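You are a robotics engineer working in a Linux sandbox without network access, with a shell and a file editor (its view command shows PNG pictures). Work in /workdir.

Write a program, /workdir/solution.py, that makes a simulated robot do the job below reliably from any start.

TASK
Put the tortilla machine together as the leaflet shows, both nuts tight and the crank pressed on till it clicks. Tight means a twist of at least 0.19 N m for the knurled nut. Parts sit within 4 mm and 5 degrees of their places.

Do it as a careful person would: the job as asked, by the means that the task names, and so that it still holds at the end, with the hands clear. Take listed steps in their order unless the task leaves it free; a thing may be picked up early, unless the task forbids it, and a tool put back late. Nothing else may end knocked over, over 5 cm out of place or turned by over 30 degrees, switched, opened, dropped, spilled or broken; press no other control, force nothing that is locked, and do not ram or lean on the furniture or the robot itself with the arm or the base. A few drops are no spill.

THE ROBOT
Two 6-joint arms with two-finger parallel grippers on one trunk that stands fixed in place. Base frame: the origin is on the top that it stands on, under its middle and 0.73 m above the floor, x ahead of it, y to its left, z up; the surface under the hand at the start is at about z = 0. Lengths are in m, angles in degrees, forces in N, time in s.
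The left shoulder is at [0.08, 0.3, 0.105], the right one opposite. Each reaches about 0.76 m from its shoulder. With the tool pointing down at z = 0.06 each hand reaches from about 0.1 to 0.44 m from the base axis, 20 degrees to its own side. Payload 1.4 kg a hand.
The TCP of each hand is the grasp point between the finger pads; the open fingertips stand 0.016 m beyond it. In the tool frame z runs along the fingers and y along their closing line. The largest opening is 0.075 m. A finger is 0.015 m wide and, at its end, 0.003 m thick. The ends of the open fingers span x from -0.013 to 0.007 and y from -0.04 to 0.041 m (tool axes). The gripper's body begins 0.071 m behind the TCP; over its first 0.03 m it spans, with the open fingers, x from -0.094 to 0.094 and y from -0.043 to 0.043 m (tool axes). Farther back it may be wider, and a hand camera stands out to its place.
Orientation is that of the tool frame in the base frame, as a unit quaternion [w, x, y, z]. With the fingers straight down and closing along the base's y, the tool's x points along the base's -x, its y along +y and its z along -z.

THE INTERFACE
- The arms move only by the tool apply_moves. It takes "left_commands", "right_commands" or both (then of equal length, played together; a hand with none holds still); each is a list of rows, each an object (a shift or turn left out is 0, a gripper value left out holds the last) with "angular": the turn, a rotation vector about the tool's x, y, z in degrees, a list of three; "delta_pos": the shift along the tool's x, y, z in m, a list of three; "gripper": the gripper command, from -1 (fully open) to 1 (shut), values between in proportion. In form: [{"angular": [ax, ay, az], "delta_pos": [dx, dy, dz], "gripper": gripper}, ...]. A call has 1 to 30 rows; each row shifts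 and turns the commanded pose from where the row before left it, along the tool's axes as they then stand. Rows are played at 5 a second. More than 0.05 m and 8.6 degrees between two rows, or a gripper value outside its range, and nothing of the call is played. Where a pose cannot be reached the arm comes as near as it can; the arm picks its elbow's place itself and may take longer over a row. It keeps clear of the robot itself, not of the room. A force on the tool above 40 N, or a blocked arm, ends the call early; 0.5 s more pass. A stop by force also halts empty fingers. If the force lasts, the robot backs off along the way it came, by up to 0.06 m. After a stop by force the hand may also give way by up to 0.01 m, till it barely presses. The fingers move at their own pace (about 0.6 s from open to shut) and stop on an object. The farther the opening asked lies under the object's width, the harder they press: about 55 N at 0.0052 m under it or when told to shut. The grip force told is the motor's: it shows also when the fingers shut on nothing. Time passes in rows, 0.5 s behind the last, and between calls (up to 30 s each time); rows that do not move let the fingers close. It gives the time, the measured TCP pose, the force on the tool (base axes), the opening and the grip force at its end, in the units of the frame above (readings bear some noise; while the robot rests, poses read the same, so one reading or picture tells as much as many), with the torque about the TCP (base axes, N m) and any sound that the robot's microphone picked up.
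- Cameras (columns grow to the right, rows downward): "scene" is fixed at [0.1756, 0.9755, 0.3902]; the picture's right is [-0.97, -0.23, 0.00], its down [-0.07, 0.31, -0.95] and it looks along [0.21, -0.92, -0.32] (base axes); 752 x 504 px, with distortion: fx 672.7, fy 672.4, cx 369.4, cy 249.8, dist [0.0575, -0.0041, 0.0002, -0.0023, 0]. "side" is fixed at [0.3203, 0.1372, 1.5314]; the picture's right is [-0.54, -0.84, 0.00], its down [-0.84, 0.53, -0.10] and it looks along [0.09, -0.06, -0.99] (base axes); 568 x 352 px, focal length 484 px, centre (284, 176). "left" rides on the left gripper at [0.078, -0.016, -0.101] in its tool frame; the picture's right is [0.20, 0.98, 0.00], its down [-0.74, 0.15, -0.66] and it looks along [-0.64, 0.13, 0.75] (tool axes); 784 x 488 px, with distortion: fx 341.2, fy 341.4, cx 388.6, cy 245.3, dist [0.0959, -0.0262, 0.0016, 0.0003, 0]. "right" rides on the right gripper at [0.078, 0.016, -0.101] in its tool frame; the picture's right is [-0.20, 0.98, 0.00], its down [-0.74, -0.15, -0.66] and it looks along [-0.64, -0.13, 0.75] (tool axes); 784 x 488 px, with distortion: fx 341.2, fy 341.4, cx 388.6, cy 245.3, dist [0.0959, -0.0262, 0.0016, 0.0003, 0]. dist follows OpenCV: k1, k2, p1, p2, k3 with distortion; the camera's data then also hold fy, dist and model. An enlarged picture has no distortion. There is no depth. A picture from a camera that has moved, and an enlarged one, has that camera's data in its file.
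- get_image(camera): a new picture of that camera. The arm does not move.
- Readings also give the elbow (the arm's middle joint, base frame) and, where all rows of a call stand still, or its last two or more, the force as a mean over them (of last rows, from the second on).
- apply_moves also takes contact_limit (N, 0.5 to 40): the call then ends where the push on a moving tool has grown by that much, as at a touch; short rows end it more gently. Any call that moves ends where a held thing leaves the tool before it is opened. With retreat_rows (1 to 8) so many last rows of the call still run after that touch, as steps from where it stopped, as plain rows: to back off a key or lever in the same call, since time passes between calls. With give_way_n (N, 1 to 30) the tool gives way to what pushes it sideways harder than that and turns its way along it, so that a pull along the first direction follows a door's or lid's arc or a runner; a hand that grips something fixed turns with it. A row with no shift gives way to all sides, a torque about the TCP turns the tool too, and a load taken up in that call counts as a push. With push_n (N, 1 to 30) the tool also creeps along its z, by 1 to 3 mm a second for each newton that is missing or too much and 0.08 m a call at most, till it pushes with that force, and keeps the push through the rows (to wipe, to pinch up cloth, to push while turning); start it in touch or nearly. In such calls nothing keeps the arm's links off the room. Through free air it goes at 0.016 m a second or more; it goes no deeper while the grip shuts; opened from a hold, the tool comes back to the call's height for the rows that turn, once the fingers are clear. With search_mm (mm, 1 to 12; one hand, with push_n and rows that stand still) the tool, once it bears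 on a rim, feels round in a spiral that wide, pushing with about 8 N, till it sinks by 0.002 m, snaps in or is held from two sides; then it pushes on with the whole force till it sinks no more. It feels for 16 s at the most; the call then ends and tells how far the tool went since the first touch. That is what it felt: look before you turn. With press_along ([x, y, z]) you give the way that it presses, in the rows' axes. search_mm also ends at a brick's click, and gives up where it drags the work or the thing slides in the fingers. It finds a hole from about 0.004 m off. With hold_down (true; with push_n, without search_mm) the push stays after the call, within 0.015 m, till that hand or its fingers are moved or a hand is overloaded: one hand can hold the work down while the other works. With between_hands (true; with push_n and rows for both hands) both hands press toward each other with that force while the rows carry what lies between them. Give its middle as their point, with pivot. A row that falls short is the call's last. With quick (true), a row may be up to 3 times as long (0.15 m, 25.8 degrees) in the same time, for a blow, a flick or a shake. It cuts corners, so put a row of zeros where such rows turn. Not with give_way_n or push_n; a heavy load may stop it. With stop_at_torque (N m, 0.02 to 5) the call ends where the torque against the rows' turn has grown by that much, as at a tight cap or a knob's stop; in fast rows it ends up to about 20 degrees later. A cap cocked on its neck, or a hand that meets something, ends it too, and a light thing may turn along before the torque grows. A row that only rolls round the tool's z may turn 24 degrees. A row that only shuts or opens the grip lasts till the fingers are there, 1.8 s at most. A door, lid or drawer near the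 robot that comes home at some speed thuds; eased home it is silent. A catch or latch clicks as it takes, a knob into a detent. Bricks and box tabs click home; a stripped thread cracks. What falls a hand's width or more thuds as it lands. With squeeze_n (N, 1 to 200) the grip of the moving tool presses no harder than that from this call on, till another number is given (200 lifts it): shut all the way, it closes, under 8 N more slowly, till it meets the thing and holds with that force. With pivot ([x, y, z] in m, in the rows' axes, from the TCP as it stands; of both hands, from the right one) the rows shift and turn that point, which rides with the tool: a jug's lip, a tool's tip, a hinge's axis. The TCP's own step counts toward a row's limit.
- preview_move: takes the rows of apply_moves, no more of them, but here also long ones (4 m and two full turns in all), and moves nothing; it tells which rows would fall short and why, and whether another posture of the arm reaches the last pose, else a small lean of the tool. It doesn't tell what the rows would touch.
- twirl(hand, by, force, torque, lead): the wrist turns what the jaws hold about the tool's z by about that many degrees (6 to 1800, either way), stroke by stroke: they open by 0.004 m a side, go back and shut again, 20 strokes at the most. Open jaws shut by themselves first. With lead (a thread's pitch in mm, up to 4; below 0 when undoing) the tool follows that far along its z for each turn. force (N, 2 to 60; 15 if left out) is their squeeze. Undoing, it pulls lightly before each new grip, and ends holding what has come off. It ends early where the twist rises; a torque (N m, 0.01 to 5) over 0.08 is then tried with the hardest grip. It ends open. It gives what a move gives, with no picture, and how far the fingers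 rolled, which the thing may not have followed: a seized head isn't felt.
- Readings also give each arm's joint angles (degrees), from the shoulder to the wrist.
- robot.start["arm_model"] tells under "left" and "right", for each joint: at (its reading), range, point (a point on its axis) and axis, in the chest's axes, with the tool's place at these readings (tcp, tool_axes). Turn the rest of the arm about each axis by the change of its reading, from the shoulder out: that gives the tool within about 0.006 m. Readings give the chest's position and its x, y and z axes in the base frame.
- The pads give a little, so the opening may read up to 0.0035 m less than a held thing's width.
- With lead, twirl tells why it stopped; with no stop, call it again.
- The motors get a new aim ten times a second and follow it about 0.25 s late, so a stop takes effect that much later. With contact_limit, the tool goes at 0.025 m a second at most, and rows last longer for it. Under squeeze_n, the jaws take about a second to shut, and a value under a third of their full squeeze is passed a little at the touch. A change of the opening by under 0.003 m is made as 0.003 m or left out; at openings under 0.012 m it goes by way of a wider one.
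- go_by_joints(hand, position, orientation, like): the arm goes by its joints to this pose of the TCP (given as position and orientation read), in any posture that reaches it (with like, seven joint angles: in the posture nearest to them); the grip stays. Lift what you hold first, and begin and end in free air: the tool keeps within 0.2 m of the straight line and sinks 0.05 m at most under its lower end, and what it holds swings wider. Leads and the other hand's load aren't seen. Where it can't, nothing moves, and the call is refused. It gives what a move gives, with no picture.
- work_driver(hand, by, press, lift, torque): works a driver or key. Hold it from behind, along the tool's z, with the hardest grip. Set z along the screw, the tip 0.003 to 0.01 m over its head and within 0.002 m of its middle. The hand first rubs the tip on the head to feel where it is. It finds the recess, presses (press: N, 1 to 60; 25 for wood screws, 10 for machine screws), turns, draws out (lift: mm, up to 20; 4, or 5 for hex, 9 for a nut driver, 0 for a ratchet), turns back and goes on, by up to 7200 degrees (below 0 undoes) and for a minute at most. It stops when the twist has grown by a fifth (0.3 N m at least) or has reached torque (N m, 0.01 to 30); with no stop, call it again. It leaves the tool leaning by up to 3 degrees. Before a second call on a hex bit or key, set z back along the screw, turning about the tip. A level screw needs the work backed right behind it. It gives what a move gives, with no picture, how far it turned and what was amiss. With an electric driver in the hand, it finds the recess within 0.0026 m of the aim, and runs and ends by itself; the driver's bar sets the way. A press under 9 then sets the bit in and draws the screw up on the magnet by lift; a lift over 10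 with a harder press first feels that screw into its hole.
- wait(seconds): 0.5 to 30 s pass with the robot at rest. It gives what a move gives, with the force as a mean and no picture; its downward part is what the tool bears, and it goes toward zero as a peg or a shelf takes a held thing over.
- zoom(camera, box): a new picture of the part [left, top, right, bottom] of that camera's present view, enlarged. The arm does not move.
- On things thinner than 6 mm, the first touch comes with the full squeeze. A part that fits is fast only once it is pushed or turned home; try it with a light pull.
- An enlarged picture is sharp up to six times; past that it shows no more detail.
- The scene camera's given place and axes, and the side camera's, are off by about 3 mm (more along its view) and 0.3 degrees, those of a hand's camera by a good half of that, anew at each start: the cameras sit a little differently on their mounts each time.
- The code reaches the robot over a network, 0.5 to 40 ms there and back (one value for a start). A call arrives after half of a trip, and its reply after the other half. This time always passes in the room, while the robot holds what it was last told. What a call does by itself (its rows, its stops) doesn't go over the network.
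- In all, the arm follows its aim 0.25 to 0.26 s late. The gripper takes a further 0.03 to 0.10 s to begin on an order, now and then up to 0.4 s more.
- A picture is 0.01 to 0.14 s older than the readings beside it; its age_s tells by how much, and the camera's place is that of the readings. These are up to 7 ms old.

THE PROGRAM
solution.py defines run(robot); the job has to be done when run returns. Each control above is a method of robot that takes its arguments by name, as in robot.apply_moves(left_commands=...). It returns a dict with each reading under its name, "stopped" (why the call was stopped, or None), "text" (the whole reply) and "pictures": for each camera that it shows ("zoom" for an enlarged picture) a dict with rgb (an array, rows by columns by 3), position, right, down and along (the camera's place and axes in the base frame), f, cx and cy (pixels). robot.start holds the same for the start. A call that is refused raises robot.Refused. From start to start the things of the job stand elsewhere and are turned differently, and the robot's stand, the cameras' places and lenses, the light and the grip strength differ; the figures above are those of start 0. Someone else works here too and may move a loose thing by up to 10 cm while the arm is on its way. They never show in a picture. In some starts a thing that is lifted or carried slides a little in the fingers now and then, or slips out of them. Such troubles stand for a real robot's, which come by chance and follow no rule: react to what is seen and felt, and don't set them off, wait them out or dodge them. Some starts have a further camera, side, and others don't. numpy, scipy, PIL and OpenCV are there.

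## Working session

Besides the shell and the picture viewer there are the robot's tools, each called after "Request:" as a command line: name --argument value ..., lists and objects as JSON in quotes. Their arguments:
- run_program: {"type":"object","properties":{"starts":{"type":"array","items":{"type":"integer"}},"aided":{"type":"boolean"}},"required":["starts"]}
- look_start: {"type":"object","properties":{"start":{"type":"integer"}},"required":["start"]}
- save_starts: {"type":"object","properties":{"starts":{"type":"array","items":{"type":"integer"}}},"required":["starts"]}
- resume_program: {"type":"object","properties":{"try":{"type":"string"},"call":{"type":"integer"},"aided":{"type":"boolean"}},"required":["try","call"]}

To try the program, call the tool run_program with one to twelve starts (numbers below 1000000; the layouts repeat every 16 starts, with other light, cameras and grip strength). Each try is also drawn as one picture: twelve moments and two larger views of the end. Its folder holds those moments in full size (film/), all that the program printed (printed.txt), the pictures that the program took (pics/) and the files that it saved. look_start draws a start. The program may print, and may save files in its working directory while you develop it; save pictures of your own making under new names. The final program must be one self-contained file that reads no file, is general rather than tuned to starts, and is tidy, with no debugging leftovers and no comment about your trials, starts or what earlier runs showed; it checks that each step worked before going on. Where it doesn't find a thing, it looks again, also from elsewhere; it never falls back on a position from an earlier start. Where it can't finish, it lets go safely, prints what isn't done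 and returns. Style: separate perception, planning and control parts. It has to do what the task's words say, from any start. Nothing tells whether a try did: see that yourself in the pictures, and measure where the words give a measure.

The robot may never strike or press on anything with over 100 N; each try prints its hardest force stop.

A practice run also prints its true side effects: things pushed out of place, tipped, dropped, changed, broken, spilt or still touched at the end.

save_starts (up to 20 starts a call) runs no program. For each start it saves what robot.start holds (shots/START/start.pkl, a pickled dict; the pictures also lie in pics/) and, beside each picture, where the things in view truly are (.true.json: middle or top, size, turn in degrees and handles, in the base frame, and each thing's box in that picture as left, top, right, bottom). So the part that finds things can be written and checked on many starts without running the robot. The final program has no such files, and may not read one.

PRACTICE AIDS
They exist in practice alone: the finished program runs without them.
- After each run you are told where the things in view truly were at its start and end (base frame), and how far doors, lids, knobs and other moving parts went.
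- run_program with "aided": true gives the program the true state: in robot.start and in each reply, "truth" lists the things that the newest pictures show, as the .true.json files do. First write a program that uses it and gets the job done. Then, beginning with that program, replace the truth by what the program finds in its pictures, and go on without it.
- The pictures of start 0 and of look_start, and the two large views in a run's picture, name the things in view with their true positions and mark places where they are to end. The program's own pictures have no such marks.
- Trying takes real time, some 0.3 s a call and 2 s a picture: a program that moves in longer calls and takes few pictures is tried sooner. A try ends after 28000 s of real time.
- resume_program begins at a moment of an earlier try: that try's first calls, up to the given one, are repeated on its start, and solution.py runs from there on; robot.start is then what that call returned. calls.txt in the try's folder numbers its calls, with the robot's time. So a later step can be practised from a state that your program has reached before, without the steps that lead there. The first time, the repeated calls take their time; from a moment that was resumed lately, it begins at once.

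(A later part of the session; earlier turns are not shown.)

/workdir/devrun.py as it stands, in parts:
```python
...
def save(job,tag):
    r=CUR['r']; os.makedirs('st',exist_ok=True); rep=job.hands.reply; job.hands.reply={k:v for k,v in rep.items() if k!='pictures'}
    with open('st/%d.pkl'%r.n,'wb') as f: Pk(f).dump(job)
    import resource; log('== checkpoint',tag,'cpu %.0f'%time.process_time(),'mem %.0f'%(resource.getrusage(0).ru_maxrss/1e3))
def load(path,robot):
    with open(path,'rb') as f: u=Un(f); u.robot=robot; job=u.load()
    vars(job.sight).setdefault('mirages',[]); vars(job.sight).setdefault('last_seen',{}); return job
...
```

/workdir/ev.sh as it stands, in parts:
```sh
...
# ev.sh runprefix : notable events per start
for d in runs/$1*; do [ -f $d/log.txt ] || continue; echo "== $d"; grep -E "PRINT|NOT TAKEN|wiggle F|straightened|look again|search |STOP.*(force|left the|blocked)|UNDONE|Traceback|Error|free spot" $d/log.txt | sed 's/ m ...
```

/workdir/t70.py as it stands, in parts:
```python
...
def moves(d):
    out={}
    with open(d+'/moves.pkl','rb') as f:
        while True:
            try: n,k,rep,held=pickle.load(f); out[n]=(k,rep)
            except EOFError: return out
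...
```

Request:
run_program --starts '[125,803,806,807,808,809,810,812,813]' --aided true

```text
start 125: the program ran to its end; ended at 1110 s after 405 calls; force stops 0; side effects: none; picture: runs/036_start125/film.png
truly, at the start (base frame, m): tortilla machine frame middle [0.325, 0.045, 0.062], turned -90.0 degrees; white roller middle [0.375, 0.353, 0.035], turned -180.0 degrees; blue roller middle [0.295, 0.364, 0.035], turned -180.0 degrees; bearing bar middle [0.44, 0.24, 0.022], turned -90.0 degrees; bearing bar middle [0.434, 0.314, 0.022], turned 1.0 degrees; gear guard middle [0.469, 0.385, 0.058], turned 0.0 degrees; dough hopper middle [0.483, -0.208, 0.034], turned -93.0 degrees; hopper lid middle [0.509, -0.354, 0.025], turned -99.0 degrees; tortilla slide middle [0.356, -0.193, 0.023], turned -93.0 degrees; knurled nut middle [0.488, 0.306, 0.016], turned 176.0 degrees; knurled nut middle [0.221, 0.301, 0.008], turned -158.0 degrees; machine crank middle [0.35, -0.351, 0.018], turned -3.0 degrees; parts board middle [0.38, 0.315, 0.02], turned -90.0 degrees; parts board middle [0.409, -0.272, 0.004], turned -93.0 degrees; tortilla machine leaflet middle [0.625, 0.3, 0.133], turned -90.0 degrees; glass cloth middle [0.665, -0.192, 0.151], its own corners [[0.763, -0.255, 0.049], [0.587, -0.117, 0.047], [0.576, -0.129, 0.05], [0.745, -0.27, 0.05]], 13% lying open
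truly, at the end (base frame, m): tortilla machine frame middle [0.325, 0.045, 0.062], turned -90.0 degrees; white roller middle [0.348, 0.026, 0.08], turned 180.0 degrees; blue roller middle [0.302, 0.038, 0.08], turned 180.0 degrees; bearing bar middle [0.324, -0.036, 0.1], turned -90.0 degrees; bearing bar middle [0.326, 0.101, 0.099], turned -90.0 degrees; gear guard middle [0.47, 0.386, 0.057], turned 0.0 degrees; dough hopper middle [0.483, -0.208, 0.034], turned -93.0 degrees; hopper lid middle [0.509, -0.354, 0.025], turned -99.0 degrees; tortilla slide middle [0.356, -0.193, 0.023], turned -93.0 degrees; knurled nut middle [0.488, 0.306, 0.016], turned 176.0 degrees; knurled nut middle [0.326, 0.101, 0.12], turned -39.0 degrees; machine crank middle [0.35, -0.351, 0.018], turned -3.0 degrees; parts board middle [0.38, 0.315, 0.02], turned -90.0 degrees; parts board middle [0.409, -0.272, 0.004], turned -93.0 degrees; tortilla machine leaflet middle [0.625, 0.3, 0.133], turned -90.0 degrees; pot cloth middle [0.656, -0.434, 0.222], its own corners [[0.739, -0.352, 0.134], [0.563, -0.482, 0.12], [0.57, -0.512, 0.143], [0.751, -0.377, 0.127]], 14% lying open
truly, parts that move: second towel arm turns from 0 (shut) to 122 (open) degrees: 77 at the start, 77 to 77 on the way, 77 at the end
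nut: the left hand was stopped (stopped in row 25 (left hand): the held thing left the tool; the commanded pose is now the measured one)
nut: the left hand was stopped (stopped in row 10 (left hand): the held thing left the tool; the commanded pose is now the measured one)
nut: the left hand was stopped (stopped in row 26 (left hand): the held thing left the tool; the commanded pose is now the measured one)
nut: the left hand was stopped (stopped in row 29 (left hand): the held thing left the tool; the commanded pose is now the measured one)
nut: the left hand was stopped (stopped in row 25 (left hand): the held thing left the tool; the commanded pose is now the measured one)
nut: the left hand was stopped (stopped in row 30 (left hand): the held thing left the tool; the commanded pose is now the measured one)
nut: the left hand was stopped (stopped in row 3 (left hand): the held thing left the tool; the commanded pose is now the measured one)
nut: the left hand was stopped (stopped in row 11 (left hand): the held thing left the tool; the commanded pose is now the measured one)

start 803: the program ran to its end; ended at 1431 s after 695 calls; force stops 0; side effects: none; picture: runs/036_start803/film.png
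truly, at the start (base frame, m): tortilla machine frame middle [0.325, 0.095, 0.062], turned -90.0 degrees; white roller middle [0.379, 0.415, 0.035], turned -179.0 degrees; blue roller middle [0.299, 0.425, 0.035], turned -179.0 degrees; bearing bar middle [0.437, 0.335, 0.022], turned 5.0 degrees; bearing bar middle [0.447, 0.251, 0.022], turned -89.0 degrees; gear guard middle [0.473, 0.449, 0.058], turned 1.0 degrees; dough hopper middle [0.446, -0.174, 0.034], turned -87.0 degrees; hopper lid middle [0.472, -0.38, 0.025], turned -22.0 degrees; tortilla slide middle [0.319, -0.174, 0.023], turned -87.0 degrees; knurled nut middle [0.352, 0.262, 0.016], turned -89.0 degrees; knurled nut middle [0.296, 0.261, 0.016], turned -89.0 degrees; machine crank middle [0.33, -0.331, 0.018], turned 3.0 degrees; parts board middle [0.38, -0.246, 0.004], turned -87.0 degrees; parts board middle [0.385, 0.377, 0.02], turned -89.0 degrees; tortilla machine leaflet middle [0.625, 0.35, 0.133], turned -90.0 degrees; pot cloth middle [0.656, -0.384, 0.222], its own corners [[0.739, -0.302, 0.134], [0.563, -0.432, 0.12], [0.57, -0.462, 0.143], [0.751, -0.327, 0.127]], 14% lying open
truly, at the end (base frame, m): tortilla machine frame middle [0.325, 0.095, 0.062], turned -90.0 degrees; white roller middle [0.349, 0.077, 0.08], turned 179.0 degrees; blue roller middle [0.301, 0.085, 0.08], turned -180.0 degrees; bearing bar middle [0.326, 0.151, 0.099], turned 90.0 degrees; bearing bar middle [0.325, 0.015, 0.099], turned -91.0 degrees; gear guard middle [0.325, 0.172, 0.061], turned -90.0 degrees; dough hopper middle [0.325, 0.083, 0.131], turned -90.0 degrees; hopper lid middle [0.324, 0.084, 0.167], turned 90.0 degrees; tortilla slide middle [0.321, 0.082, 0.027], turned -90.0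 degrees; knurled nut middle [0.325, 0.015, 0.12], turned -14.0 degrees; knurled nut middle [0.325, 0.151, 0.12], turned -114.0 degrees; machine crank middle [0.349, -0.036, 0.054], turned 0.0 degrees; parts board middle [0.384, 0.377, 0.02], turned -89.0 degrees; parts board middle [0.38, -0.246, 0.004], turned -87.0 degrees; tortilla machine leaflet middle [0.625, 0.35, 0.133], turned -90.0 degrees; pot cloth middle [0.656, -0.384, 0.222], its own corners [[0.739, -0.302, 0.134], [0.563, -0.432, 0.12], [0.57, -0.462, 0.143], [0.751, -0.327, 0.127]], 14% lying open
truly, parts that move: second towel arm turns from 0 (shut) to 122 (open) degrees: 77 at the start, 77 to 77 on the way, 77 at the end; third towel arm turns from 0 (shut) to 122 (open) degrees: 117 at the start, 117 to 117 on the way, 117 at the end; lowest towel arm turns from 0 (shut) to 122 (open) degrees: 42 at the start, 42 to 42 on the way, 42 at the end
nut: the left hand was stopped (stopped in row 9 (left hand): the held thing left the tool; the commanded pose is now the measured one)
nut: the nut does not get tight
crank: the crank is not where it was

start 806: the program ran to its end; ended at 1032 s after 412 calls; force stops 0; side effects: none; picture: runs/036_start806/film.png
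truly, at the start (base frame, m): tortilla machine frame middle [0.325, -0.055, 0.062], turned -90.0 degrees; white roller middle [0.375, 0.253, 0.035], turned -180.0 degrees; blue roller middle [0.295, 0.264, 0.035], turned -180.0 degrees; bearing bar middle [0.44, 0.14, 0.022], turned -90.0 degrees; bearing bar middle [0.463, 0.06, 0.018], turned -37.0 degrees; gear guard middle [0.469, 0.285, 0.058], turned 0.0 degrees; dough hopper middle [0.509, -0.26, 0.033], turned 93.0 degrees; hopper lid middle [0.488, -0.516, 0.025], turned 171.0 degrees; tortilla slide middle [0.353, -0.321, 0.023], turned -82.0 degrees; knurled nut middle [0.428, 0.274, 0.016], turned 168.0 degrees; knurled nut middle [0.289, 0.1, 0.016], turned -90.0 degrees; machine crank middle [0.378, -0.478, 0.018], turned 8.0 degrees; parts board middle [0.38, 0.215, 0.02], turned -90.0 degrees; parts board middle [0.42, -0.388, 0.004], turned -82.0 degrees; tortilla machine leaflet middle [0.623, 0.184, 0.133], turned -90.0 degrees; glass cloth middle [0.665, -0.292, 0.151], its own corners [[0.763, -0.355, 0.049], [0.587, -0.217, 0.047], [0.576, -0.229, 0.05], [0.745, -0.37, 0.05]], 13% lying open
truly, at the end (base frame, m): tortilla machine frame middle [0.325, -0.055, 0.062], turned -90.0 degrees; white roller middle [0.348, -0.076, 0.08], turned -180.0 degrees; blue roller middle [0.301, -0.063, 0.08], turned 180.0 degrees; bearing bar middle [0.325, -0.136, 0.1], turned -90.0 degrees; bearing bar middle [0.326, 0.002, 0.099], turned 89.0 degrees; gear guard middle [0.469, 0.285, 0.058], turned 0.0 degrees; dough hopper middle [0.509, -0.26, 0.033], turned 93.0 degrees; hopper lid middle [0.488, -0.516, 0.025], turned 171.0 degrees; tortilla slide middle [0.353, -0.321, 0.023], turned -82.0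 degrees; knurled nut middle [0.428, 0.274, 0.016], turned 168.0 degrees; knurled nut middle [0.325, 0.001, 0.12], turned -2.0 degrees; machine crank middle [0.378, -0.478, 0.018], turned 8.0 degrees; parts board middle [0.42, -0.388, 0.004], turned -82.0 degrees; parts board middle [0.38, 0.215, 0.02], turned -90.0 degrees; second towel arm middle [0.657, -0.406, 0.28], turned to 77.0 degrees (shut 0.0, open 122.0); pot cloth middle [0.656, -0.534, 0.222], its own corners [[0.739, -0.452, 0.134], [0.563, -0.582, 0.12], [0.57, -0.612, 0.143], [0.751, -0.477, 0.127]], 14% lying open
truly, parts that move: second towel arm turns from 0 (shut) to 122 (open) degrees: 77 at the start, 77 to 77 on the way, 77 at the end
nut: the left hand was stopped (stopped in row 18 (left hand): the held thing left the tool; the commanded pose is now the measured one)
nut: the left hand was stopped (stopped in row 13 (left hand): the held thing left the tool; the commanded pose is now the measured one)
nut: the left hand was stopped (stopped in row 14 (left hand): the held thing left the tool; the commanded pose is now the measured one)
nut: the left hand was stopped (stopped in row 19 (left hand): the held thing left the tool; the commanded pose is now the measured one)
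nut: the left hand was stopped (stopped in row 26 (left hand): the held thing left the tool; the commanded pose is now the measured one)
nut: the left hand was stopped (stopped in row 27 (left hand): the held thing left the tool; the commanded pose is now the measured one)
nut: the left hand was stopped (stopped in row 16 (left hand): the held thing left the tool; the commanded pose is now the measured one)
nut: the left hand was stopped (stopped in row 9 (left hand): the held thing left the tool; the commanded pose is now the measured one)

start 807: the program ran to its end; ended at 1569 s after 575 calls; force stops 0; side effects: none; picture: runs/036_start807/film.png
truly, at the start (base frame, m): tortilla machine frame middle [0.325, 0.045, 0.062], turned -90.0 degrees; white roller middle [0.375, 0.353, 0.035], turned -180.0 degrees; blue roller middle [0.295, 0.364, 0.035], turned -180.0 degrees; bearing bar middle [0.44, 0.24, 0.022], turned -90.0 degrees; bearing bar middle [0.44, 0.188, 0.022], turned -90.0 degrees; gear guard middle [0.469, 0.385, 0.058], turned 0.0 degrees; dough hopper middle [0.474, -0.188, 0.034], turned -101.0 degrees; hopper lid middle [0.502, -0.361, 0.024], turned -110.0 degrees; tortilla slide middle [0.351, -0.158, 0.023], turned -101.0 degrees; knurled nut middle [0.464, 0.287, 0.016], turned -69.0 degrees; knurled nut middle [0.289, 0.2, 0.016], turned -90.0 degrees; machine crank middle [0.324, -0.314, 0.018], turned -11.0 degrees; parts board middle [0.38, 0.315, 0.02], turned -90.0 degrees; parts board middle [0.393, -0.242, 0.004], turned -101.0 degrees; tortilla machine leaflet middle [0.621, 0.288, 0.133], turned -90.0 degrees; glass cloth middle [0.665, -0.192, 0.151], its own corners [[0.763, -0.255, 0.049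], [0.587, -0.117, 0.047], [0.576, -0.129, 0.05], [0.745, -0.27, 0.05]], 13% lying open
truly, at the end (base frame, m): tortilla machine frame middle [0.325, 0.045, 0.062], turned -90.0 degrees; white roller middle [0.349, 0.026, 0.08], turned 180.0 degrees; blue roller middle [0.301, 0.036, 0.08], turned 180.0 degrees; bearing bar middle [0.325, -0.035, 0.099], turned -90.0 degrees; bearing bar middle [0.325, 0.101, 0.099], turned -90.0 degrees; gear guard middle [0.469, 0.385, 0.058], turned 0.0 degrees; dough hopper middle [0.474, -0.188, 0.034], turned -101.0 degrees; hopper lid middle [0.502, -0.361, 0.024], turned -110.0 degrees; tortilla slide middle [0.351, -0.158, 0.023], turned -101.0 degrees; knurled nut middle [0.325, -0.035, 0.12], turned 29.0 degrees; knurled nut middle [0.325, 0.101, 0.12], turned -89.0 degrees; machine crank middle [0.324, -0.314, 0.018], turned -11.0 degrees; parts board middle [0.38, 0.315, 0.02], turned -90.0 degrees; parts board middle [0.393, -0.242, 0.004], turned -101.0 degrees; tortilla machine leaflet middle [0.621, 0.288, 0.133], turned -90.0 degrees; pot cloth middle [0.656, -0.434, 0.222], its own corners [[0.739, -0.352, 0.134], [0.563, -0.482, 0.12], [0.57, -0.512, 0.143], [0.751, -0.377, 0.127]], 14% lying open
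truly, parts that move: second towel arm turns from 0 (shut) to 122 (open) degrees: 77 at the start, 77 to 77 on the way, 77 at the end; third towel arm turns from 0 (shut) to 122 (open) degrees: 117 at the start, 117 to 117 on the way, 117 at the end; lowest towel arm turns from 0 (shut) to 122 (open) degrees: 42 at the start, 42 to 42 on the way, 42 at the end
nut: the left hand was stopped (stopped in row 8 (left hand): the held thing left the tool; the commanded pose is now the measured one)
nut: the left hand was stopped (stopped in row 20 (left hand): the held thing left the tool; the commanded pose is now the measured one)
nut: the left hand was stopped (stopped in row 8 (left hand): the held thing left the tool; the commanded pose is now the measured one)
nut: the left hand was stopped (stopped in row 22 (left hand): the held thing left the tool; the commanded pose is now the measured one)
nut: the left hand was stopped (stopped in row 19 (left hand): the held thing left the tool; the commanded pose is now the measured one)
nut: the left hand was stopped (stopped in row 20 (left hand): the held thing left the tool; the commanded pose is now the measured one)
nut: the left hand was stopped (stopped in row 4 (left hand): the held thing left the tool; the commanded pose is now the measured one)
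nut: the right hand was stopped (stopped in row 16 (right hand): the held thing left the tool; the commanded pose is now the measured one)
nut: the right hand was stopped (stopped in row 16 (right hand): the held thing left the tool; the commanded pose is now the measured one)
nut: the right hand was stopped (stopped in row 7 (right hand): the held thing left the tool; the commanded pose is now the measured one)
nut: the right hand was stopped (stopped in row 30 (right hand): the held thing left the tool; the commanded pose is now the measured one)
nut: the right hand was stopped (stopped in row 24 (right hand): the held thing left the tool; the commanded pose is now the measured one)
nut: the right hand was stopped (stopped in row 6 (right hand): the held thing left the tool; the commanded pose is now the measured one)
nut: the right hand was stopped (stopped in row 15 (right hand): the held thing left the tool; the commanded pose is now the measured one)
nut: the right hand was stopped (stopped in row 27 (right hand): the held thing left the tool; the commanded pose is now the measured one)

start 808: the program ran to its end; ended at 1677 s after 590 calls; force stops 0; side effects: none; picture: runs/036_start808/film.png
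truly, at the start (base frame, m): tortilla machine frame middle [0.325, 0.045, 0.062], turned -90.0 degrees; white roller middle [0.375, 0.353, 0.035], turned -180.0 degrees; blue roller middle [0.295, 0.364, 0.035], turned -180.0 degrees; bearing bar middle [0.44, 0.24, 0.022], turned -90.0 degrees; bearing bar middle [0.44, 0.188, 0.022], turned -90.0 degrees; gear guard middle [0.469, 0.385, 0.058], turned 0.0 degrees; dough hopper middle [0.475, -0.177, 0.034], turned -95.0 degrees; hopper lid middle [0.506, -0.371, 0.025], turned -35.0 degrees; tortilla slide middle [0.349, -0.159, 0.023], turned -95.0 degrees; knurled nut middle [0.345, 0.2, 0.016], turned -90.0 degrees; knurled nut middle [0.289, 0.2, 0.016], turned -90.0 degrees; machine crank middle [0.338, -0.316, 0.018], turned -5.0 degrees; parts board middle [0.38, 0.315, 0.02], turned -90.0 degrees; parts board middle [0.399, -0.239, 0.004], turned -95.0 degrees; tortilla machine leaflet middle [0.625, 0.3, 0.133], turned -90.0 degrees; glass cloth middle [0.665, -0.192, 0.151], its own corners [[0.763, -0.255, 0.049], [0.587, -0.117, 0.047], [0.576, -0.129, 0.05], [0.745, -0.27, 0.05]], 13% lying open
truly, at the end (base frame, m): tortilla machine frame middle [0.325, 0.045, 0.062], turned -90.0 degrees; white roller middle [0.349, 0.027, 0.08], turned 180.0 degrees; blue roller middle [0.301, 0.038, 0.08], turned 180.0 degrees; bearing bar middle [0.324, -0.036, 0.099], turned -90.0 degrees; bearing bar middle [0.325, 0.101, 0.099], turned -91.0 degrees; gear guard middle [0.469, 0.385, 0.058], turned 0.0 degrees; dough hopper middle [0.475, -0.177, 0.034], turned -95.0 degrees; hopper lid middle [0.506, -0.371, 0.025], turned -35.0 degrees; tortilla slide middle [0.349, -0.159, 0.023], turned -95.0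 degrees; knurled nut middle [0.324, -0.035, 0.12], turned 123.0 degrees; knurled nut middle [0.325, 0.101, 0.12], turned -71.0 degrees; machine crank middle [0.338, -0.316, 0.018], turned -5.0 degrees; parts board middle [0.399, -0.239, 0.004], turned -95.0 degrees; parts board middle [0.38, 0.315, 0.02], turned -90.0 degrees; glass cloth middle [0.665, -0.192, 0.151], its own corners [[0.763, -0.255, 0.049], [0.587, -0.117, 0.047], [0.576, -0.129, 0.05], [0.745, -0.27, 0.05]], 13% lying open; tortilla machine leaflet middle [0.625, 0.3, 0.133], turned -90.0 degrees
truly, parts that move: second towel arm turns from 0 (shut) to 122 (open) degrees: 77 at the start, 77 to 77 on the way, 77 at the end; third towel arm turns from 0 (shut) to 122 (open) degrees: 117 at the start, 117 to 117 on the way, 117 at the end; lowest towel arm turns from 0 (shut) to 122 (open) degrees: 42 at the start, 42 to 42 on the way, 42 at the end
nut: the left hand was stopped (stopped in row 3 (left hand): the held thing left the tool; the commanded pose is now the measured one)
nut: the left hand was stopped (stopped in row 18 (left hand): the held thing left the tool; the commanded pose is now the measured one)
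nut: the left hand was stopped (stopped in row 15 (left hand): the held thing left the tool; the commanded pose is now the measured one)
nut: the right hand was stopped (stopped in row 13 (right hand): the held thing left the tool; the commanded pose is now the measured one)
nut: the nut does not get tight
nut: no free way for the right hand
nut: no free way for the right hand
nut: no free way for the right hand
nut: no free way for the right hand
nut: no free way for the right hand
nut: no free way for the right hand
no free way for the right hand

start 809: the program ran to its end; ended at 1314 s after 640 calls; force stops 0; side effects: none; picture: runs/036_start809/film.png
truly, at the start (base frame, m): tortilla machine frame middle [0.325, 0.045, 0.062], turned -90.0 degrees; white roller middle [0.375, 0.353, 0.035], turned -180.0 degrees; blue roller middle [0.295, 0.364, 0.035], turned -180.0 degrees; bearing bar middle [0.427, 0.308, 0.022], turned -1.0 degrees; bearing bar middle [0.44, 0.188, 0.022], turned -90.0 degrees; gear guard middle [0.469, 0.385, 0.058], turned 0.0 degrees; dough hopper middle [0.471, -0.13, 0.033], turned 92.0 degrees; hopper lid middle [0.497, -0.362, 0.025], turned 48.0 degrees; tortilla slide middle [0.332, -0.172, 0.023], turned -92.0 degrees; knurled nut middle [0.469, 0.279, 0.016], turned 105.0 degrees; knurled nut middle [0.289, 0.2, 0.016], turned -90.0 degrees; machine crank middle [0.329, -0.33, 0.018], turned -2.0 degrees; parts board middle [0.38, 0.315, 0.02], turned -90.0 degrees; parts board middle [0.386, -0.249, 0.004], turned -92.0 degrees; tortilla machine leaflet middle [0.621, 0.279, 0.133], turned -91.0 degrees; glass cloth middle [0.665, -0.192, 0.151], its own corners [[0.763, -0.255, 0.049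], [0.587, -0.117, 0.047], [0.576, -0.129, 0.05], [0.745, -0.27, 0.05]], 13% lying open
truly, at the end (base frame, m): tortilla machine frame middle [0.325, 0.045, 0.062], turned -90.0 degrees; white roller middle [0.349, 0.028, 0.08], turned 180.0 degrees; blue roller middle [0.301, 0.037, 0.08], turned 180.0 degrees; bearing bar middle [0.325, 0.102, 0.099], turned 90.0 degrees; bearing bar middle [0.325, -0.035, 0.099], turned -90.0 degrees; gear guard middle [0.324, 0.123, 0.062], turned -90.0 degrees; dough hopper middle [0.325, 0.033, 0.131], turned 90.0 degrees; hopper lid middle [0.325, 0.033, 0.167], turned 90.0 degrees; tortilla slide middle [0.321, 0.032, 0.027], turned -90.0 degrees; knurled nut middle [0.325, 0.101, 0.12], turned -25.0 degrees; knurled nut middle [0.325, -0.035, 0.12], turned -75.0 degrees; machine crank middle [0.348, -0.085, 0.054], turned 179.0 degrees; parts board middle [0.38, 0.315, 0.02], turned -90.0 degrees; parts board middle [0.386, -0.249, 0.004], turned -92.0 degrees; tortilla machine leaflet middle [0.621, 0.279, 0.133], turned -91.0 degrees; pot cloth middle [0.656, -0.434, 0.222], its own corners [[0.739, -0.352, 0.134], [0.563, -0.482, 0.12], [0.57, -0.512, 0.143], [0.751, -0.377, 0.127]], 14% lying open
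truly, parts that move: second towel arm turns from 0 (shut) to 122 (open) degrees: 77 at the start, 77 to 77 on the way, 77 at the end; lowest towel arm turns from 0 (shut) to 122 (open) degrees: 42 at the start, 42 to 42 on the way, 42 at the end
nut: the left hand was stopped (stopped in row 27 (left hand): the held thing left the tool; the commanded pose is now the measured one)
nut: the left hand was stopped (stopped in row 23 (left hand): the held thing left the tool; the commanded pose is now the measured one)
nut: the left hand was stopped (stopped in row 23 (left hand): the held thing left the tool; the commanded pose is now the measured one)

start 810: the program ran to its end; ended at 973 s after 377 calls; force stops 0; side effects: none; picture: runs/036_start810/film.png
truly, at the start (base frame, m): tortilla machine frame middle [0.325, 0.045, 0.062], turned -90.0 degrees; white roller middle [0.375, 0.353, 0.035], turned -180.0 degrees; blue roller middle [0.295, 0.364, 0.035], turned -180.0 degrees; bearing bar middle [0.44, 0.24, 0.022], turned -90.0 degrees; bearing bar middle [0.44, 0.188, 0.022], turned -90.0 degrees; gear guard middle [0.469, 0.385, 0.058], turned 0.0 degrees; dough hopper middle [0.475, -0.2, 0.034], turned -101.0 degrees; hopper lid middle [0.488, -0.421, 0.025], turned 137.0 degrees; tortilla slide middle [0.351, -0.17, 0.023], turned -101.0 degrees; knurled nut middle [0.456, 0.287, 0.016], turned 112.0 degrees; knurled nut middle [0.157, 0.163, 0.008], turned -97.0 degrees; machine crank middle [0.325, -0.325, 0.018], turned -11.0 degrees; parts board middle [0.38, 0.315, 0.02], turned -90.0 degrees; parts board middle [0.393, -0.254, 0.004], turned -101.0 degrees; tortilla machine leaflet middle [0.618, 0.294, 0.133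], turned -90.0 degrees; glass cloth middle [0.665, -0.192, 0.151], its own corners [[0.763, -0.255, 0.049], [0.587, -0.117, 0.047], [0.576, -0.129, 0.05], [0.745, -0.27, 0.05]], 13% lying open
truly, at the end (base frame, m): tortilla machine frame middle [0.325, 0.045, 0.062], turned -90.0 degrees; white roller middle [0.348, 0.026, 0.08], turned 180.0 degrees; blue roller middle [0.301, 0.038, 0.08], turned 180.0 degrees; bearing bar middle [0.325, -0.035, 0.1], turned -90.0 degrees; bearing bar middle [0.326, 0.102, 0.099], turned -91.0 degrees; gear guard middle [0.469, 0.385, 0.058], turned 0.0 degrees; dough hopper middle [0.475, -0.2, 0.034], turned -101.0 degrees; hopper lid middle [0.488, -0.421, 0.025], turned 137.0 degrees; tortilla slide middle [0.351, -0.17, 0.023], turned -101.0 degrees; knurled nut middle [0.325, 0.101, 0.12], turned 161.0 degrees; knurled nut middle [0.157, 0.163, 0.008], turned -97.0 degrees; machine crank middle [0.325, -0.325, 0.018], turned -11.0 degrees; parts board middle [0.38, 0.315, 0.02], turned -90.0 degrees; parts board middle [0.393, -0.254, 0.004], turned -101.0 degrees; tortilla machine leaflet middle [0.618, 0.294, 0.133], turned -90.0 degrees; pot cloth middle [0.656, -0.434, 0.222], its own corners [[0.739, -0.352, 0.134], [0.563, -0.482, 0.12], [0.57, -0.512, 0.143], [0.751, -0.377, 0.127]], 14% lying open
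truly, parts that move: second towel arm turns from 0 (shut) to 122 (open) degrees: 77 at the start, 77 to 77 on the way, 77 at the end
nut: the left hand was stopped (stopped in row 23 (left hand): the held thing left the tool; the commanded pose is now the measured one)
nut: the left hand was stopped (stopped in row 11 (left hand): the held thing left the tool; the commanded pose is now the measured one)
nut: the left hand was stopped (stopped in row 20 (left hand): the held thing left the tool; the commanded pose is now the measured one)
nut: the left hand was stopped (stopped in row 22 (left hand): the held thing left the tool; the commanded pose is now the measured one)
nut: the left hand was stopped (stopped in row 16 (left hand): the held thing left the tool; the commanded pose is now the measured one)
nut: the left hand was stopped (stopped in row 20 (left hand): the held thing left the tool; the commanded pose is now the measured one)
nut: the left hand was stopped (stopped in row 12 (left hand): the held thing left the tool; the commanded pose is now the measured one)
nut: the left hand was stopped (stopped in row 29 (left hand): the held thing left the tool; the commanded pose is now the measured one)

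start 812: the program ran to its end; ended at 1282 s after 553 calls; force stops 0; side effects: none; picture: runs/036_start812/film.png
truly, at the start (base frame, m): tortilla machine frame middle [0.325, 0.145, 0.062], turned -90.0 degrees; white roller middle [0.375, 0.453, 0.035], turned -180.0 degrees; blue roller middle [0.295, 0.464, 0.035], turned -180.0 degrees; bearing bar middle [0.44, 0.34, 0.022], turned -90.0 degrees; bearing bar middle [0.44, 0.288, 0.022], turned -90.0 degrees; gear guard middle [0.469, 0.485, 0.058], turned 0.0 degrees; dough hopper middle [0.476, -0.136, 0.034], turned -92.0 degrees; hopper lid middle [0.438, -0.308, 0.025], turned -96.0 degrees; tortilla slide middle [0.349, -0.125, 0.023], turned -92.0 degrees; knurled nut middle [0.427, 0.387, 0.016], turned 108.0 degrees; knurled nut middle [0.289, 0.3, 0.016], turned -90.0 degrees; machine crank middle [0.348, -0.284, 0.018], turned -2.0 degrees; parts board middle [0.404, -0.202, 0.004], turned -92.0 degrees; parts board middle [0.38, 0.415, 0.02], turned -90.0 degrees; tortilla machine leaflet middle [0.623, 0.414, 0.133], turned -89.0 degrees; pot cloth middle [0.656, -0.334, 0.222], its own corners [[0.739, -0.252, 0.134], [0.563, -0.382, 0.12], [0.57, -0.412, 0.143], [0.751, -0.277, 0.127]], 14% lying open
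truly, at the end (base frame, m): tortilla machine frame middle [0.325, 0.145, 0.062], turned -90.0 degrees; white roller middle [0.348, 0.127, 0.08], turned -180.0 degrees; blue roller middle [0.301, 0.138, 0.08], turned 180.0 degrees; bearing bar middle [0.326, 0.201, 0.099], turned -90.0 degrees; bearing bar middle [0.325, 0.065, 0.099], turned -90.0 degrees; gear guard middle [0.469, 0.485, 0.058], turned 0.0 degrees; dough hopper middle [0.476, -0.136, 0.034], turned -92.0 degrees; hopper lid middle [0.438, -0.308, 0.025], turned -96.0 degrees; tortilla slide middle [0.349, -0.125, 0.023], turned -92.0 degrees; knurled nut middle [0.325, 0.065, 0.12], turned -174.0 degrees; knurled nut middle [0.325, 0.201, 0.12], turned -55.0 degrees; machine crank middle [0.348, -0.284, 0.018], turned -2.0 degrees; parts board middle [0.38, 0.415, 0.02], turned -90.0 degrees; parts board middle [0.404, -0.202, 0.004], turned -92.0 degrees; tortilla machine leaflet middle [0.623, 0.414, 0.133], turned -89.0 degrees; pot cloth middle [0.656, -0.334, 0.222], its own corners [[0.739, -0.252, 0.134], [0.563, -0.382, 0.12], [0.57, -0.412, 0.143], [0.751, -0.277, 0.127]], 14% lying open
truly, parts that move: second towel arm turns from 0 (shut) to 122 (open) degrees: 77 at the start, 77 to 77 on the way, 77 at the end; third towel arm turns from 0 (shut) to 122 (open) degrees: 117 at the start, 117 to 117 on the way, 117 at the end
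nut: the left hand was stopped (stopped in row 21 (left hand): the held thing left the tool; the commanded pose is now the measured one)
nut: the left hand was stopped (stopped in row 9 (left hand): the held thing left the tool; the commanded pose is now the measured one)
nut: the left hand was stopped (stopped in row 8 (left hand): the held thing left the tool; the commanded pose is now the measured one)
nut: the left hand was stopped (stopped in row 9 (left hand): the held thing left the tool; the commanded pose is now the measured one)
nut: the left hand was stopped (stopped in row 17 (left hand): the held thing left the tool; the commanded pose is now the measured one)
nut: the left hand was stopped (stopped in row 9 (left hand): the held thing left the tool; the commanded pose is now the measured one)
nut: the left hand was stopped (stopped in row 9 (left hand): the held thing left the tool; the commanded pose is now the measured one)
nut: the left hand was stopped (stopped in row 6 (left hand): the held thing left the tool; the commanded pose is now the measured one)

start 813: the program ran to its end; ended at 1271 s after 610 calls; force stops 0; side effects: none; picture: runs/036_start813/film.png
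truly, at the start (base frame, m): tortilla machine frame middle [0.325, 0.045, 0.062], turned -90.0 degrees; white roller middle [0.375, 0.353, 0.035], turned -180.0 degrees; blue roller middle [0.295, 0.364, 0.035], turned -180.0 degrees; bearing bar middle [0.44, 0.24, 0.022], turned -90.0 degrees; bearing bar middle [0.434, 0.314, 0.022], turned 1.0 degrees; gear guard middle [0.469, 0.385, 0.058], turned 0.0 degrees; dough hopper middle [0.483, -0.208, 0.034], turned -93.0 degrees; hopper lid middle [0.509, -0.354, 0.025], turned -99.0 degrees; tortilla slide middle [0.356, -0.193, 0.023], turned -93.0 degrees; knurled nut middle [0.488, 0.306, 0.016], turned 176.0 degrees; knurled nut middle [0.221, 0.301, 0.008], turned -158.0 degrees; machine crank middle [0.35, -0.351, 0.018], turned -3.0 degrees; parts board middle [0.38, 0.315, 0.02], turned -90.0 degrees; parts board middle [0.409, -0.272, 0.004], turned -93.0 degrees; tortilla machine leaflet middle [0.625, 0.3, 0.133], turned -90.0 degrees; glass cloth middle [0.665, -0.192, 0.151], its own corners [[0.763, -0.255, 0.049], [0.587, -0.117, 0.047], [0.576, -0.129, 0.05], [0.745, -0.27, 0.05]], 13% lying open
truly, at the end (base frame, m): tortilla machine frame middle [0.325, 0.045, 0.062], turned -90.0 degrees; white roller middle [0.349, 0.025, 0.08], turned -180.0 degrees; blue roller middle [0.301, 0.036, 0.08], turned -180.0 degrees; bearing bar middle [0.325, -0.036, 0.1], turned -90.0 degrees; bearing bar middle [0.324, 0.101, 0.099], turned -90.0 degrees; gear guard middle [0.469, 0.385, 0.058], turned 0.0 degrees; dough hopper middle [0.483, -0.208, 0.034], turned -93.0 degrees; hopper lid middle [0.509, -0.354, 0.025], turned -99.0 degrees; tortilla slide middle [0.356, -0.193, 0.023], turned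 -93.0 degrees; knurled nut middle [0.323, 0.066, 0.105], turned -137.0 degrees; machine crank middle [0.35, -0.351, 0.018], turned -3.0 degrees; parts board middle [0.38, 0.315, 0.02], turned -90.0 degrees; parts board middle [0.409, -0.272, 0.004], turned -93.0 degrees; tortilla machine leaflet middle [0.625, 0.3, 0.133], turned -90.0 degrees; pot cloth middle [0.656, -0.434, 0.222], its own corners [[0.739, -0.352, 0.134], [0.563, -0.482, 0.12], [0.57, -0.512, 0.143], [0.751, -0.377, 0.127]], 14% lying open; second towel arm middle [0.657, -0.306, 0.28], turned to 77.0 degrees (shut 0.0, open 122.0)
truly, parts that move: second towel arm turns from 0 (shut) to 122 (open) degrees: 77 at the start, 77 to 77 on the way, 77 at the end
nut: the nut is not where it was
nut: the left hand was stopped (stopped in row 13 (left hand): the held thing left the tool; the commanded pose is now the measured one)
nut: no nut is to be seen
nut: no nut is to be seen
nut: no nut is to be seen
nut: no nut is to be seen
nut: no nut is to be seen
nut: no nut is to be seen
nut: no nut is to be seen
nut: no nut is to be seen
```

```bash
cd /workdir && for s in 125 809; do echo == $s; grep -E "pull|PROBE|STOP|screwed|FAILED|DONE nut" runs/036_start$s/log.txt | sed 's/; the commanded.*//; s/apply_moves stopped in//' | cut -c1-130 | head -60; done
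```

```text
== 125
[213 401s] STOP  row 14 (left hand): the torque grew by the amount asked
[216 414s]  pull 30 False [-0.07, 0.11, 0.54] q6 80.4 23.4
[217 420s]  pull 30 False [0.17, 0.1, -0.02] q6 51.2 22.6
[218 424s] STOP  row 10 (left hand): the torque grew by the amount asked
[218 424s]  pull 30 True [0.01, -0.06, -0.01] q6 44.9 22.2
[219 433s]  pull 30 False [0.11, 0.05, 0.28] q6 18.3 23.8
[220 439s]  pull 30 False [0.06, -0.07, 0.55] q6 -6.4 22.2
[220 439s] pull_tight False
[223 444s] STOP  row 4 (left hand): the torque grew by the amount asked
[227 449s] STOP  row 3 (left hand): the torque grew by the amount asked
[227 449s]  pull 30 True [0.04, 0.18, 0.06] q6 106.4 23.8
[228 457s]  pull 30 False [0.12, 0.06, 0.59] q6 80.3 22.6
[229 464s]  pull 30 False [0.2, 0.14, 0.2] q6 52.0 23.8
[230 470s]  pull 30 False [0.3, 0.02, 0.86] q6 28.4 22.6
[231 477s]  pull 30 False [0.01, 0.0, 0.08] q6 1.5 23.4
[231 477s] pull_tight False
[234 482s] STOP  row 3 (left hand): the torque grew by the amount asked
[237 487s] STOP  row 6 (left hand): the torque grew by the amount asked
[237 487s]  pull 30 True [0.15, 0.32, -0.05] q6 106.3 23.8
[238 494s]  pull 30 False [0.14, 0.16, 0.21] q6 77.1 22.2
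[239 500s]  pull 30 False [0.07, 0.0, 0.36] q6 50.0 23.8
[240 507s]  pull 30 False [0.27, 0.08, 0.86] q6 25.0 22.2
[241 514s]  pull 30 False [0.03, -0.15, 0.21] q6 -2.2 23.8
[241 514s] pull_tight False
[244 518s] STOP  row 3 (left hand): the torque grew by the amount asked
[247 529s]  pull 30 False [0.13, 0.11, 0.01] q6 75.9 23.0
[248 535s]  pull 30 False [0.07, 0.14, 0.41] q6 49.6 23.8
[249 542s]  pull 30 False [0.25, 0.0, 0.21] q6 22.0 22.2
[250 548s]  pull 30 False [0.11, -0.19, 0.33] q6 -5.1 23.8
[251 555s]  pull 30 False [0.05, -0.06, 0.75] q6 -29.0 22.2
[251 555s] pull_tight False
[254 560s] STOP  row 2 (left hand): the torque grew by the amount asked
[258 573s]  pull 30 False [0.15, 0.11, 0.09] q6 75.3 23.4
[259 580s]  pull 30 False [0.45, 0.24, 0.74] q6 49.8 23.0
[260 586s] STOP  row 25 (left hand): the held thing left the tool
[260 586s] FAILED nut (-0.1 68.7 112.7|-0.6 0.1 -150.7)
[264 593s] STOP  row 4 (left hand): the torque grew by the amount asked
[267 603s]  pull 30 False [-0.04, 0.07, 0.47] q6 84.3 23.8
[268 610s]  pull 30 False [0.23, 0.14, 0.3] q6 56.8 21.8
[269 613s] STOP  row 10 (left hand): the held thing left the tool
[269 613s] FAILED nut (-0.1 68.7 112.8|-0.6 0.2 -150.7)
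[273 620s] STOP  row 4 (left hand): the torque grew by the amount asked
[276 630s]  pull 30 False [0.12, 0.24, 0.39] q6 85.1 23.8
[277 636s]  pull 30 False [0.2, 0.2, 0.04] q6 56.5 22.2
[278 643s]  pull 30 False [0.17, 0.01, 0.0] q6 28.0 22.6
[279 649s] STOP  row 26 (left hand): the held thing left the tool
[279 649s] FAILED nut (-0.1 68.8 112.8|-0.6 0.2 -150.6)
[283 657s] STOP  row 4 (left hand): the torque grew by the amount asked
[286 667s]  pull 30 False [0.29, 0.36, 0.69] q6 86.9 23.4
[287 674s]  pull 30 False [0.07, 0.02, 0.12] q6 58.7 22.2
[288 680s] STOP  row 29 (left hand): the held thing left the tool
[288 680s] FAILED nut (-0.1 68.8 112.8|-0.6 0.3 -150.4)
[292 688s] STOP  row 4 (left hand): the torque grew by the amount asked
[295 699s] STOP  row 25 (left hand): the torque grew by the amount asked
[295 699s]  pull 30 True [0.1, 0.14, 0.08] q6 93.6 22.2
[296 706s]  pull 30 False [0.12, 0.14, 0.12] q6 64.2 23.8
[297 713s]  pull 30 False [0.13, 0.12, 0.57] q6 37.8 23.0
[298 719s]  pull 30 False [0.1, -0.02, 0.02] q6 8.1 22.6
[299 723s] STOP  row 9 (left hand): the torque grew by the amount asked
[299 723s]  pull 30 True [0.05, -0.12, 0.01] q6 2.5 22.2
== 809
[246 462s] STOP  row 15 (left hand): the torque grew by the amount asked
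[249 476s] STOP  row 26 (left hand): the torque grew by the amount asked
[249 476s]  pull 30 True [0.13, 0.13, -0.03] q6 83.6 22.4
[250 483s]  pull 30 False [-0.04, 0.1, 0.51] q6 57.2 23.5
[251 490s]  pull 30 False [-0.04, 0.07, 0.28] q6 29.4 22.1
[252 496s] STOP  row 27 (left hand): the held thing left the tool
[252 496s] FAILED nut (-0.4 68.2 113.4|-0.2 0.2 -60.5)
[256 504s] STOP  row 3 (left hand): the torque grew by the amount asked
[259 516s]  pull 30 False [-0.05, 0.14, 0.25] q6 81.5 23.8
[260 522s]  pull 30 False [0.16, 0.16, 0.86] q6 56.5 22.7
[261 529s]  pull 30 False [0.26, 0.12, 0.29] q6 29.9 23.5
[262 535s]  pull 30 False [0.08, 0.09, 0.68] q6 6.1 23.0
[263 542s]  pull 30 False [0.08, -0.05, 0.31] q6 -20.5 23.5
[263 542s] pull_tight False
[266 548s] STOP  row 4 (left hand): the torque grew by the amount asked
[270 556s] STOP  row 13 (left hand): the torque grew by the amount asked
[270 556s]  pull 30 True [0.02, 0.16, -0.02] q6 101.1 22.4
[271 563s]  pull 30 False [-0.01, 0.12, 0.35] q6 73.9 23.8
[272 570s]  pull 30 False [0.16, 0.08, 0.66] q6 47.9 22.1
[273 577s]  pull 30 False [0.15, 0.07, 0.07] q6 19.9 22.4
[274 582s] STOP  row 23 (left hand): the held thing left the tool
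[274 582s] FAILED nut (-0.3 68.4 113.2|-0.2 0.3 -60.4)
[278 591s] STOP  row 4 (left hand): the torque grew by the amount asked
[281 603s] STOP  row 23 (left hand): the torque grew by the amount asked
[281 603s]  pull 30 True [0.16, 0.17, 0.02] q6 92.4 22.1
[282 610s]  pull 30 False [-0.15, -0.06, 0.08] q6 62.8 22.4
[283 616s] STOP  row 23 (left hand): the held thing left the tool
[283 616s] FAILED nut (-0.3 68.5 113.1|-0.1 0.3 -60.2)
[287 623s] STOP  row 4 (left hand): the torque grew by the amount asked
[290 635s] STOP  row 24 (left hand): the torque grew by the amount asked
[290 635s]  pull 30 True [0.02, 0.05, -0.05] q6 90.5 22.4
[291 639s] STOP  row 9 (left hand): the torque grew by the amount asked
[291 639s]  pull 30 True [0.21, 0.17, 0.02] q6 87.8 22.4
[292 646s]  pull 30 False [-0.19, -0.01, 0.35] q6 60.5 23.8
[293 652s]  pull 30 False [0.25, 0.1, 0.77] q6 35.6 22.4
[294 659s]  pull 30 False [0.05, -0.04, 0.23] q6 8.0 22.1
[294 659s] pull_tight False
[297 664s] STOP  row 3 (left hand): the torque grew by the amount asked
[301 670s] STOP  row 4 (left hand): the torque grew by the amount asked
[301 670s]  pull 30 True [0.12, 0.21, 0.02] q6 110.4 23.8
[302 680s]  pull 30 False [0.04, 0.09, 0.47] q6 82.7 22.4
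[303 687s]  pull 30 False [0.19, 0.14, 0.39] q6 55.3 23.8
[304 694s]  pull 30 False [0.48, -0.01, 0.76] q6 30.5 22.4
[305 700s]  pull 30 False [0.11, 0.01, 0.1] q6 3.2 22.1
[305 700s] pull_tight False
[308 705s] STOP  row 3 (left hand): the torque grew by the amount asked
[311 710s] STOP  row 4 (left hand): the torque grew by the amount asked
[311 710s]  pull 30 True [0.11, 0.16, 0.07] q6 110.8 23.5
[312 711s] STOP  row 3 (left hand): the torque grew by the amount asked
[312 711s]  pull 30 True [0.04, 0.27, 0.07] q6 110.8 23.5
[312 711s] pull_tight True
[319 722s] screwed ['(0.2 -68.2 86.4|0.1 0.0 -0.3)', '(0.2 69.4 86.7|0.3 -0.2 0.2)']
[323 732s] PROBE start left (-26.0, 0.12)
[327 736s] STOP  row 3 (left hand): the torque grew by the amount asked
[327 736s]  pull 30 True [-0.06, 0.05, 0.04] q6 109.5 23.5
[328 736s] PROBE 0.19 True hand turned 0.4 tz 0.1 0.04 nut (-26.0, 0.12) (-26.0, 0.12)
[332 740s] STOP  row 3 (left hand): the torque grew by the amount asked
[332 740s]  pull 30 True [0.09, 0.28, 0.02] q6 109.7 23.5
[333 740s] PROBE 0.25 True hand turned 0.4 tz 0.07 0.02 nut (-26.0, 0.12) (-26.0, 0.12)
[337 745s] STOP  row 3 (left hand): the torque grew by the amount asked
```

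```bash
cd /workdir && grep -h SOUND runs/036_*/log.txt | sed 's/^\[[0-9]* [0-9]*s\]//' | sort | uniq -c | sort -rn | head -5 | cut -c1-200; cat > t73.py <<'EOF'
import pickle,glob,numpy as np
from scipy.spatial.transform import Rotation as R
rows_=[]
for d in sorted(glob.glob('runs/036_*')+glob.glob('runs/035_*')):
    prev=None
    with open(d+'/moves.pkl','rb') as f:
        while True:
            try: n,k,rep,held=pickle.load(f)
            except EOFError: break
            if 'stop_at_torque' in k and not k.get('quick'):
                h='left' if 'left_commands' in k else 'right'; A=np.array([r['angular'] for r in k[h+'_commands']])
                if len(A)>10:
                    ax=A[5:].sum(0); ax/=np.linalg.norm(ax); st=str(rep['stopped'])
                    rows_.append((k['stop_at_torque'],A[0]@ax/np.linalg.norm(A[0]),np.linalg.norm(A[0]),'torque' in st,int(st.split('row ')[1].split()[0]) if 'row' in st else 31,rep[h+'_wrist_torque'][2],prev[h+'_wrist_torque'][2],prev[h+'_gripper_force']))
            prev=rep
X=np.array(rows_,float); np.save('/tmp/X.npy',X)
for tq in np.unique(X[:,0]):
    Y=X[X[:,0]==tq]; print('torque',tq,len(Y),'stopped %.2f'%Y[:,3].mean())
    for lo,hi in((-1.01,-.5),(-.5,0),(0,.3),(.3,.6),(.6,.8),(.8,.9),(.9,1.01)):
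        Z=Y[(Y[:,1]>lo)&(Y[:,1]<=hi)]
        if len(Z): print('   first-row alignment %.1f..%.1f n=%d stopped %.2f  mean len %.1f  start tz %.2f'%(lo,hi,len(Z),Z[:,3].mean(),Z[:,2].mean(),Z[:,6].mean()))
EOF
python t73.py; grep -h "PROBE 0" runs/036_*/log.txt | cut -c1-130
```

```text
      2  SOUND ['heard: snap']
      1  SOUND ['heard: thud']
torque 0.19 24 stopped 1.00
   first-row alignment 0.8..0.9 n=9 stopped 1.00  mean len 1.6  start tz 0.01
   first-row alignment 0.9..1.0 n=15 stopped 1.00  mean len 1.4  start tz 0.02
torque 0.25 24 stopped 1.00
   first-row alignment 0.8..0.9 n=2 stopped 1.00  mean len 1.2  start tz 0.03
   first-row alignment 0.9..1.0 n=22 stopped 1.00  mean len 1.4  start tz -0.00
torque 0.32 24 stopped 1.00
   first-row alignment 0.8..0.9 n=5 stopped 1.00  mean len 1.5  start tz -0.01
   first-row alignment 0.9..1.0 n=19 stopped 1.00  mean len 1.4  start tz -0.01
torque 0.34 623 stopped 0.17
   first-row alignment -1.0..-0.5 n=392 stopped 0.02  mean len 3.0  start tz 0.37
   first-row alignment -0.5..0.0 n=68 stopped 0.01  mean len 0.8  start tz 0.02
   first-row alignment 0.0..0.3 n=35 stopped 0.11  mean len 0.8  start tz -0.00
   first-row alignment 0.3..0.6 n=36 stopped 0.47  mean len 0.9  start tz 0.02
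   first-row alignment 0.6..0.8 n=31 stopped 0.65  mean len 1.0  start tz 0.02
   first-row alignment 0.8..0.9 n=31 stopped 0.84  mean len 1.1  start tz -0.00
   first-row alignment 0.9..1.0 n=30 stopped 0.93  mean len 1.0  start tz 0.02
[238 420s] PROBE 0.19 True hand turned 0.3 tz 0.05 0.03 nut (-113.0, 0.12) (-113.0, 0.12)
[243 425s] PROBE 0.25 True hand turned 0.1 tz 0.04 0.03 nut (-113.0, 0.12) (-113.0, 0.12)
[248 430s] PROBE 0.32 True hand turned 0.6 tz 0.06 0.09 nut (-113.0, 0.12) (-114.0, 0.12)
[458 1062s] PROBE 0.19 True hand turned 0.6 tz 0.0 -0.02 nut (-14.0, 0.12) (-14.0, 0.12)
[463 1066s] PROBE 0.25 True hand turned 0.8 tz 0.01 -0.06 nut (-14.0, 0.12) (-14.0, 0.12)
[468 1079s] PROBE 0.32 True hand turned 24.1 tz -0.02 0.03 nut (-14.0, 0.12) (-14.0, 0.12)
[391 1024s] PROBE 0.19 True hand turned 0.3 tz 0.11 0.06 nut (-89.0, 0.12) (-89.0, 0.12)
[396 1029s] PROBE 0.25 True hand turned 0.4 tz 0.08 -0.02 nut (-89.0, 0.12) (-89.0, 0.12)
[401 1034s] PROBE 0.32 True hand turned 0.7 tz 0.04 0.04 nut (-89.0, 0.12) (-89.0, 0.12)
[327 736s] PROBE 0.19 True hand turned 14.4 tz 0.0 -0.01 nut (-72.0, 0.12) (-72.0, 0.12)
[332 744s] PROBE 0.25 True hand turned 13.6 tz -0.07 -0.01 nut (-72.0, 0.12) (-72.0, 0.12)
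[337 753s] PROBE 0.32 True hand turned 14.3 tz -0.02 -0.04 nut (-72.0, 0.12) (-72.0, 0.12)
[328 736s] PROBE 0.19 True hand turned 0.4 tz 0.1 0.04 nut (-26.0, 0.12) (-26.0, 0.12)
[333 740s] PROBE 0.25 True hand turned 0.4 tz 0.07 0.02 nut (-26.0, 0.12) (-26.0, 0.12)
[338 745s] PROBE 0.32 True hand turned 0.4 tz 0.03 0.02 nut (-26.0, 0.12) (-26.0, 0.12)
[431 991s] PROBE 0.19 True hand turned 10.3 tz -0.02 -0.03 nut (-74.0, 0.12) (-74.0, 0.12)
[436 999s] PROBE 0.25 True hand turned 10.9 tz -0.06 -0.06 nut (-74.0, 0.12) (-74.0, 0.12)
[441 1008s] PROBE 0.32 True hand turned 11.8 tz -0.08 -0.02 nut (-74.0, 0.12) (-75.0, 0.12)
[243 431s] PROBE 0.19 True hand turned 0.3 tz 0.1 0.02 nut (-55.0, 0.12) (-55.0, 0.12)
[248 435s] PROBE 0.25 True hand turned 0.2 tz 0.01 -0.03 nut (-55.0, 0.12) (-55.0, 0.12)
[253 440s] PROBE 0.32 True hand turned 0.6 tz -0.01 0.0 nut (-55.0, 0.12) (-55.0, 0.12)
[315 599s] PROBE 0.19 True hand turned 0.3 tz 0.02 -0.04 nut (108.0, 0.12) (107.0, 0.12)
[320 603s] PROBE 0.25 True hand turned 0.2 tz 0.06 -0.02 nut (107.0, 0.12) (107.0, 0.12)
[325 608s] PROBE 0.32 True hand turned 0.6 tz 0.06 0.02 nut (107.0, 0.12) (107.0, 0.12)
```

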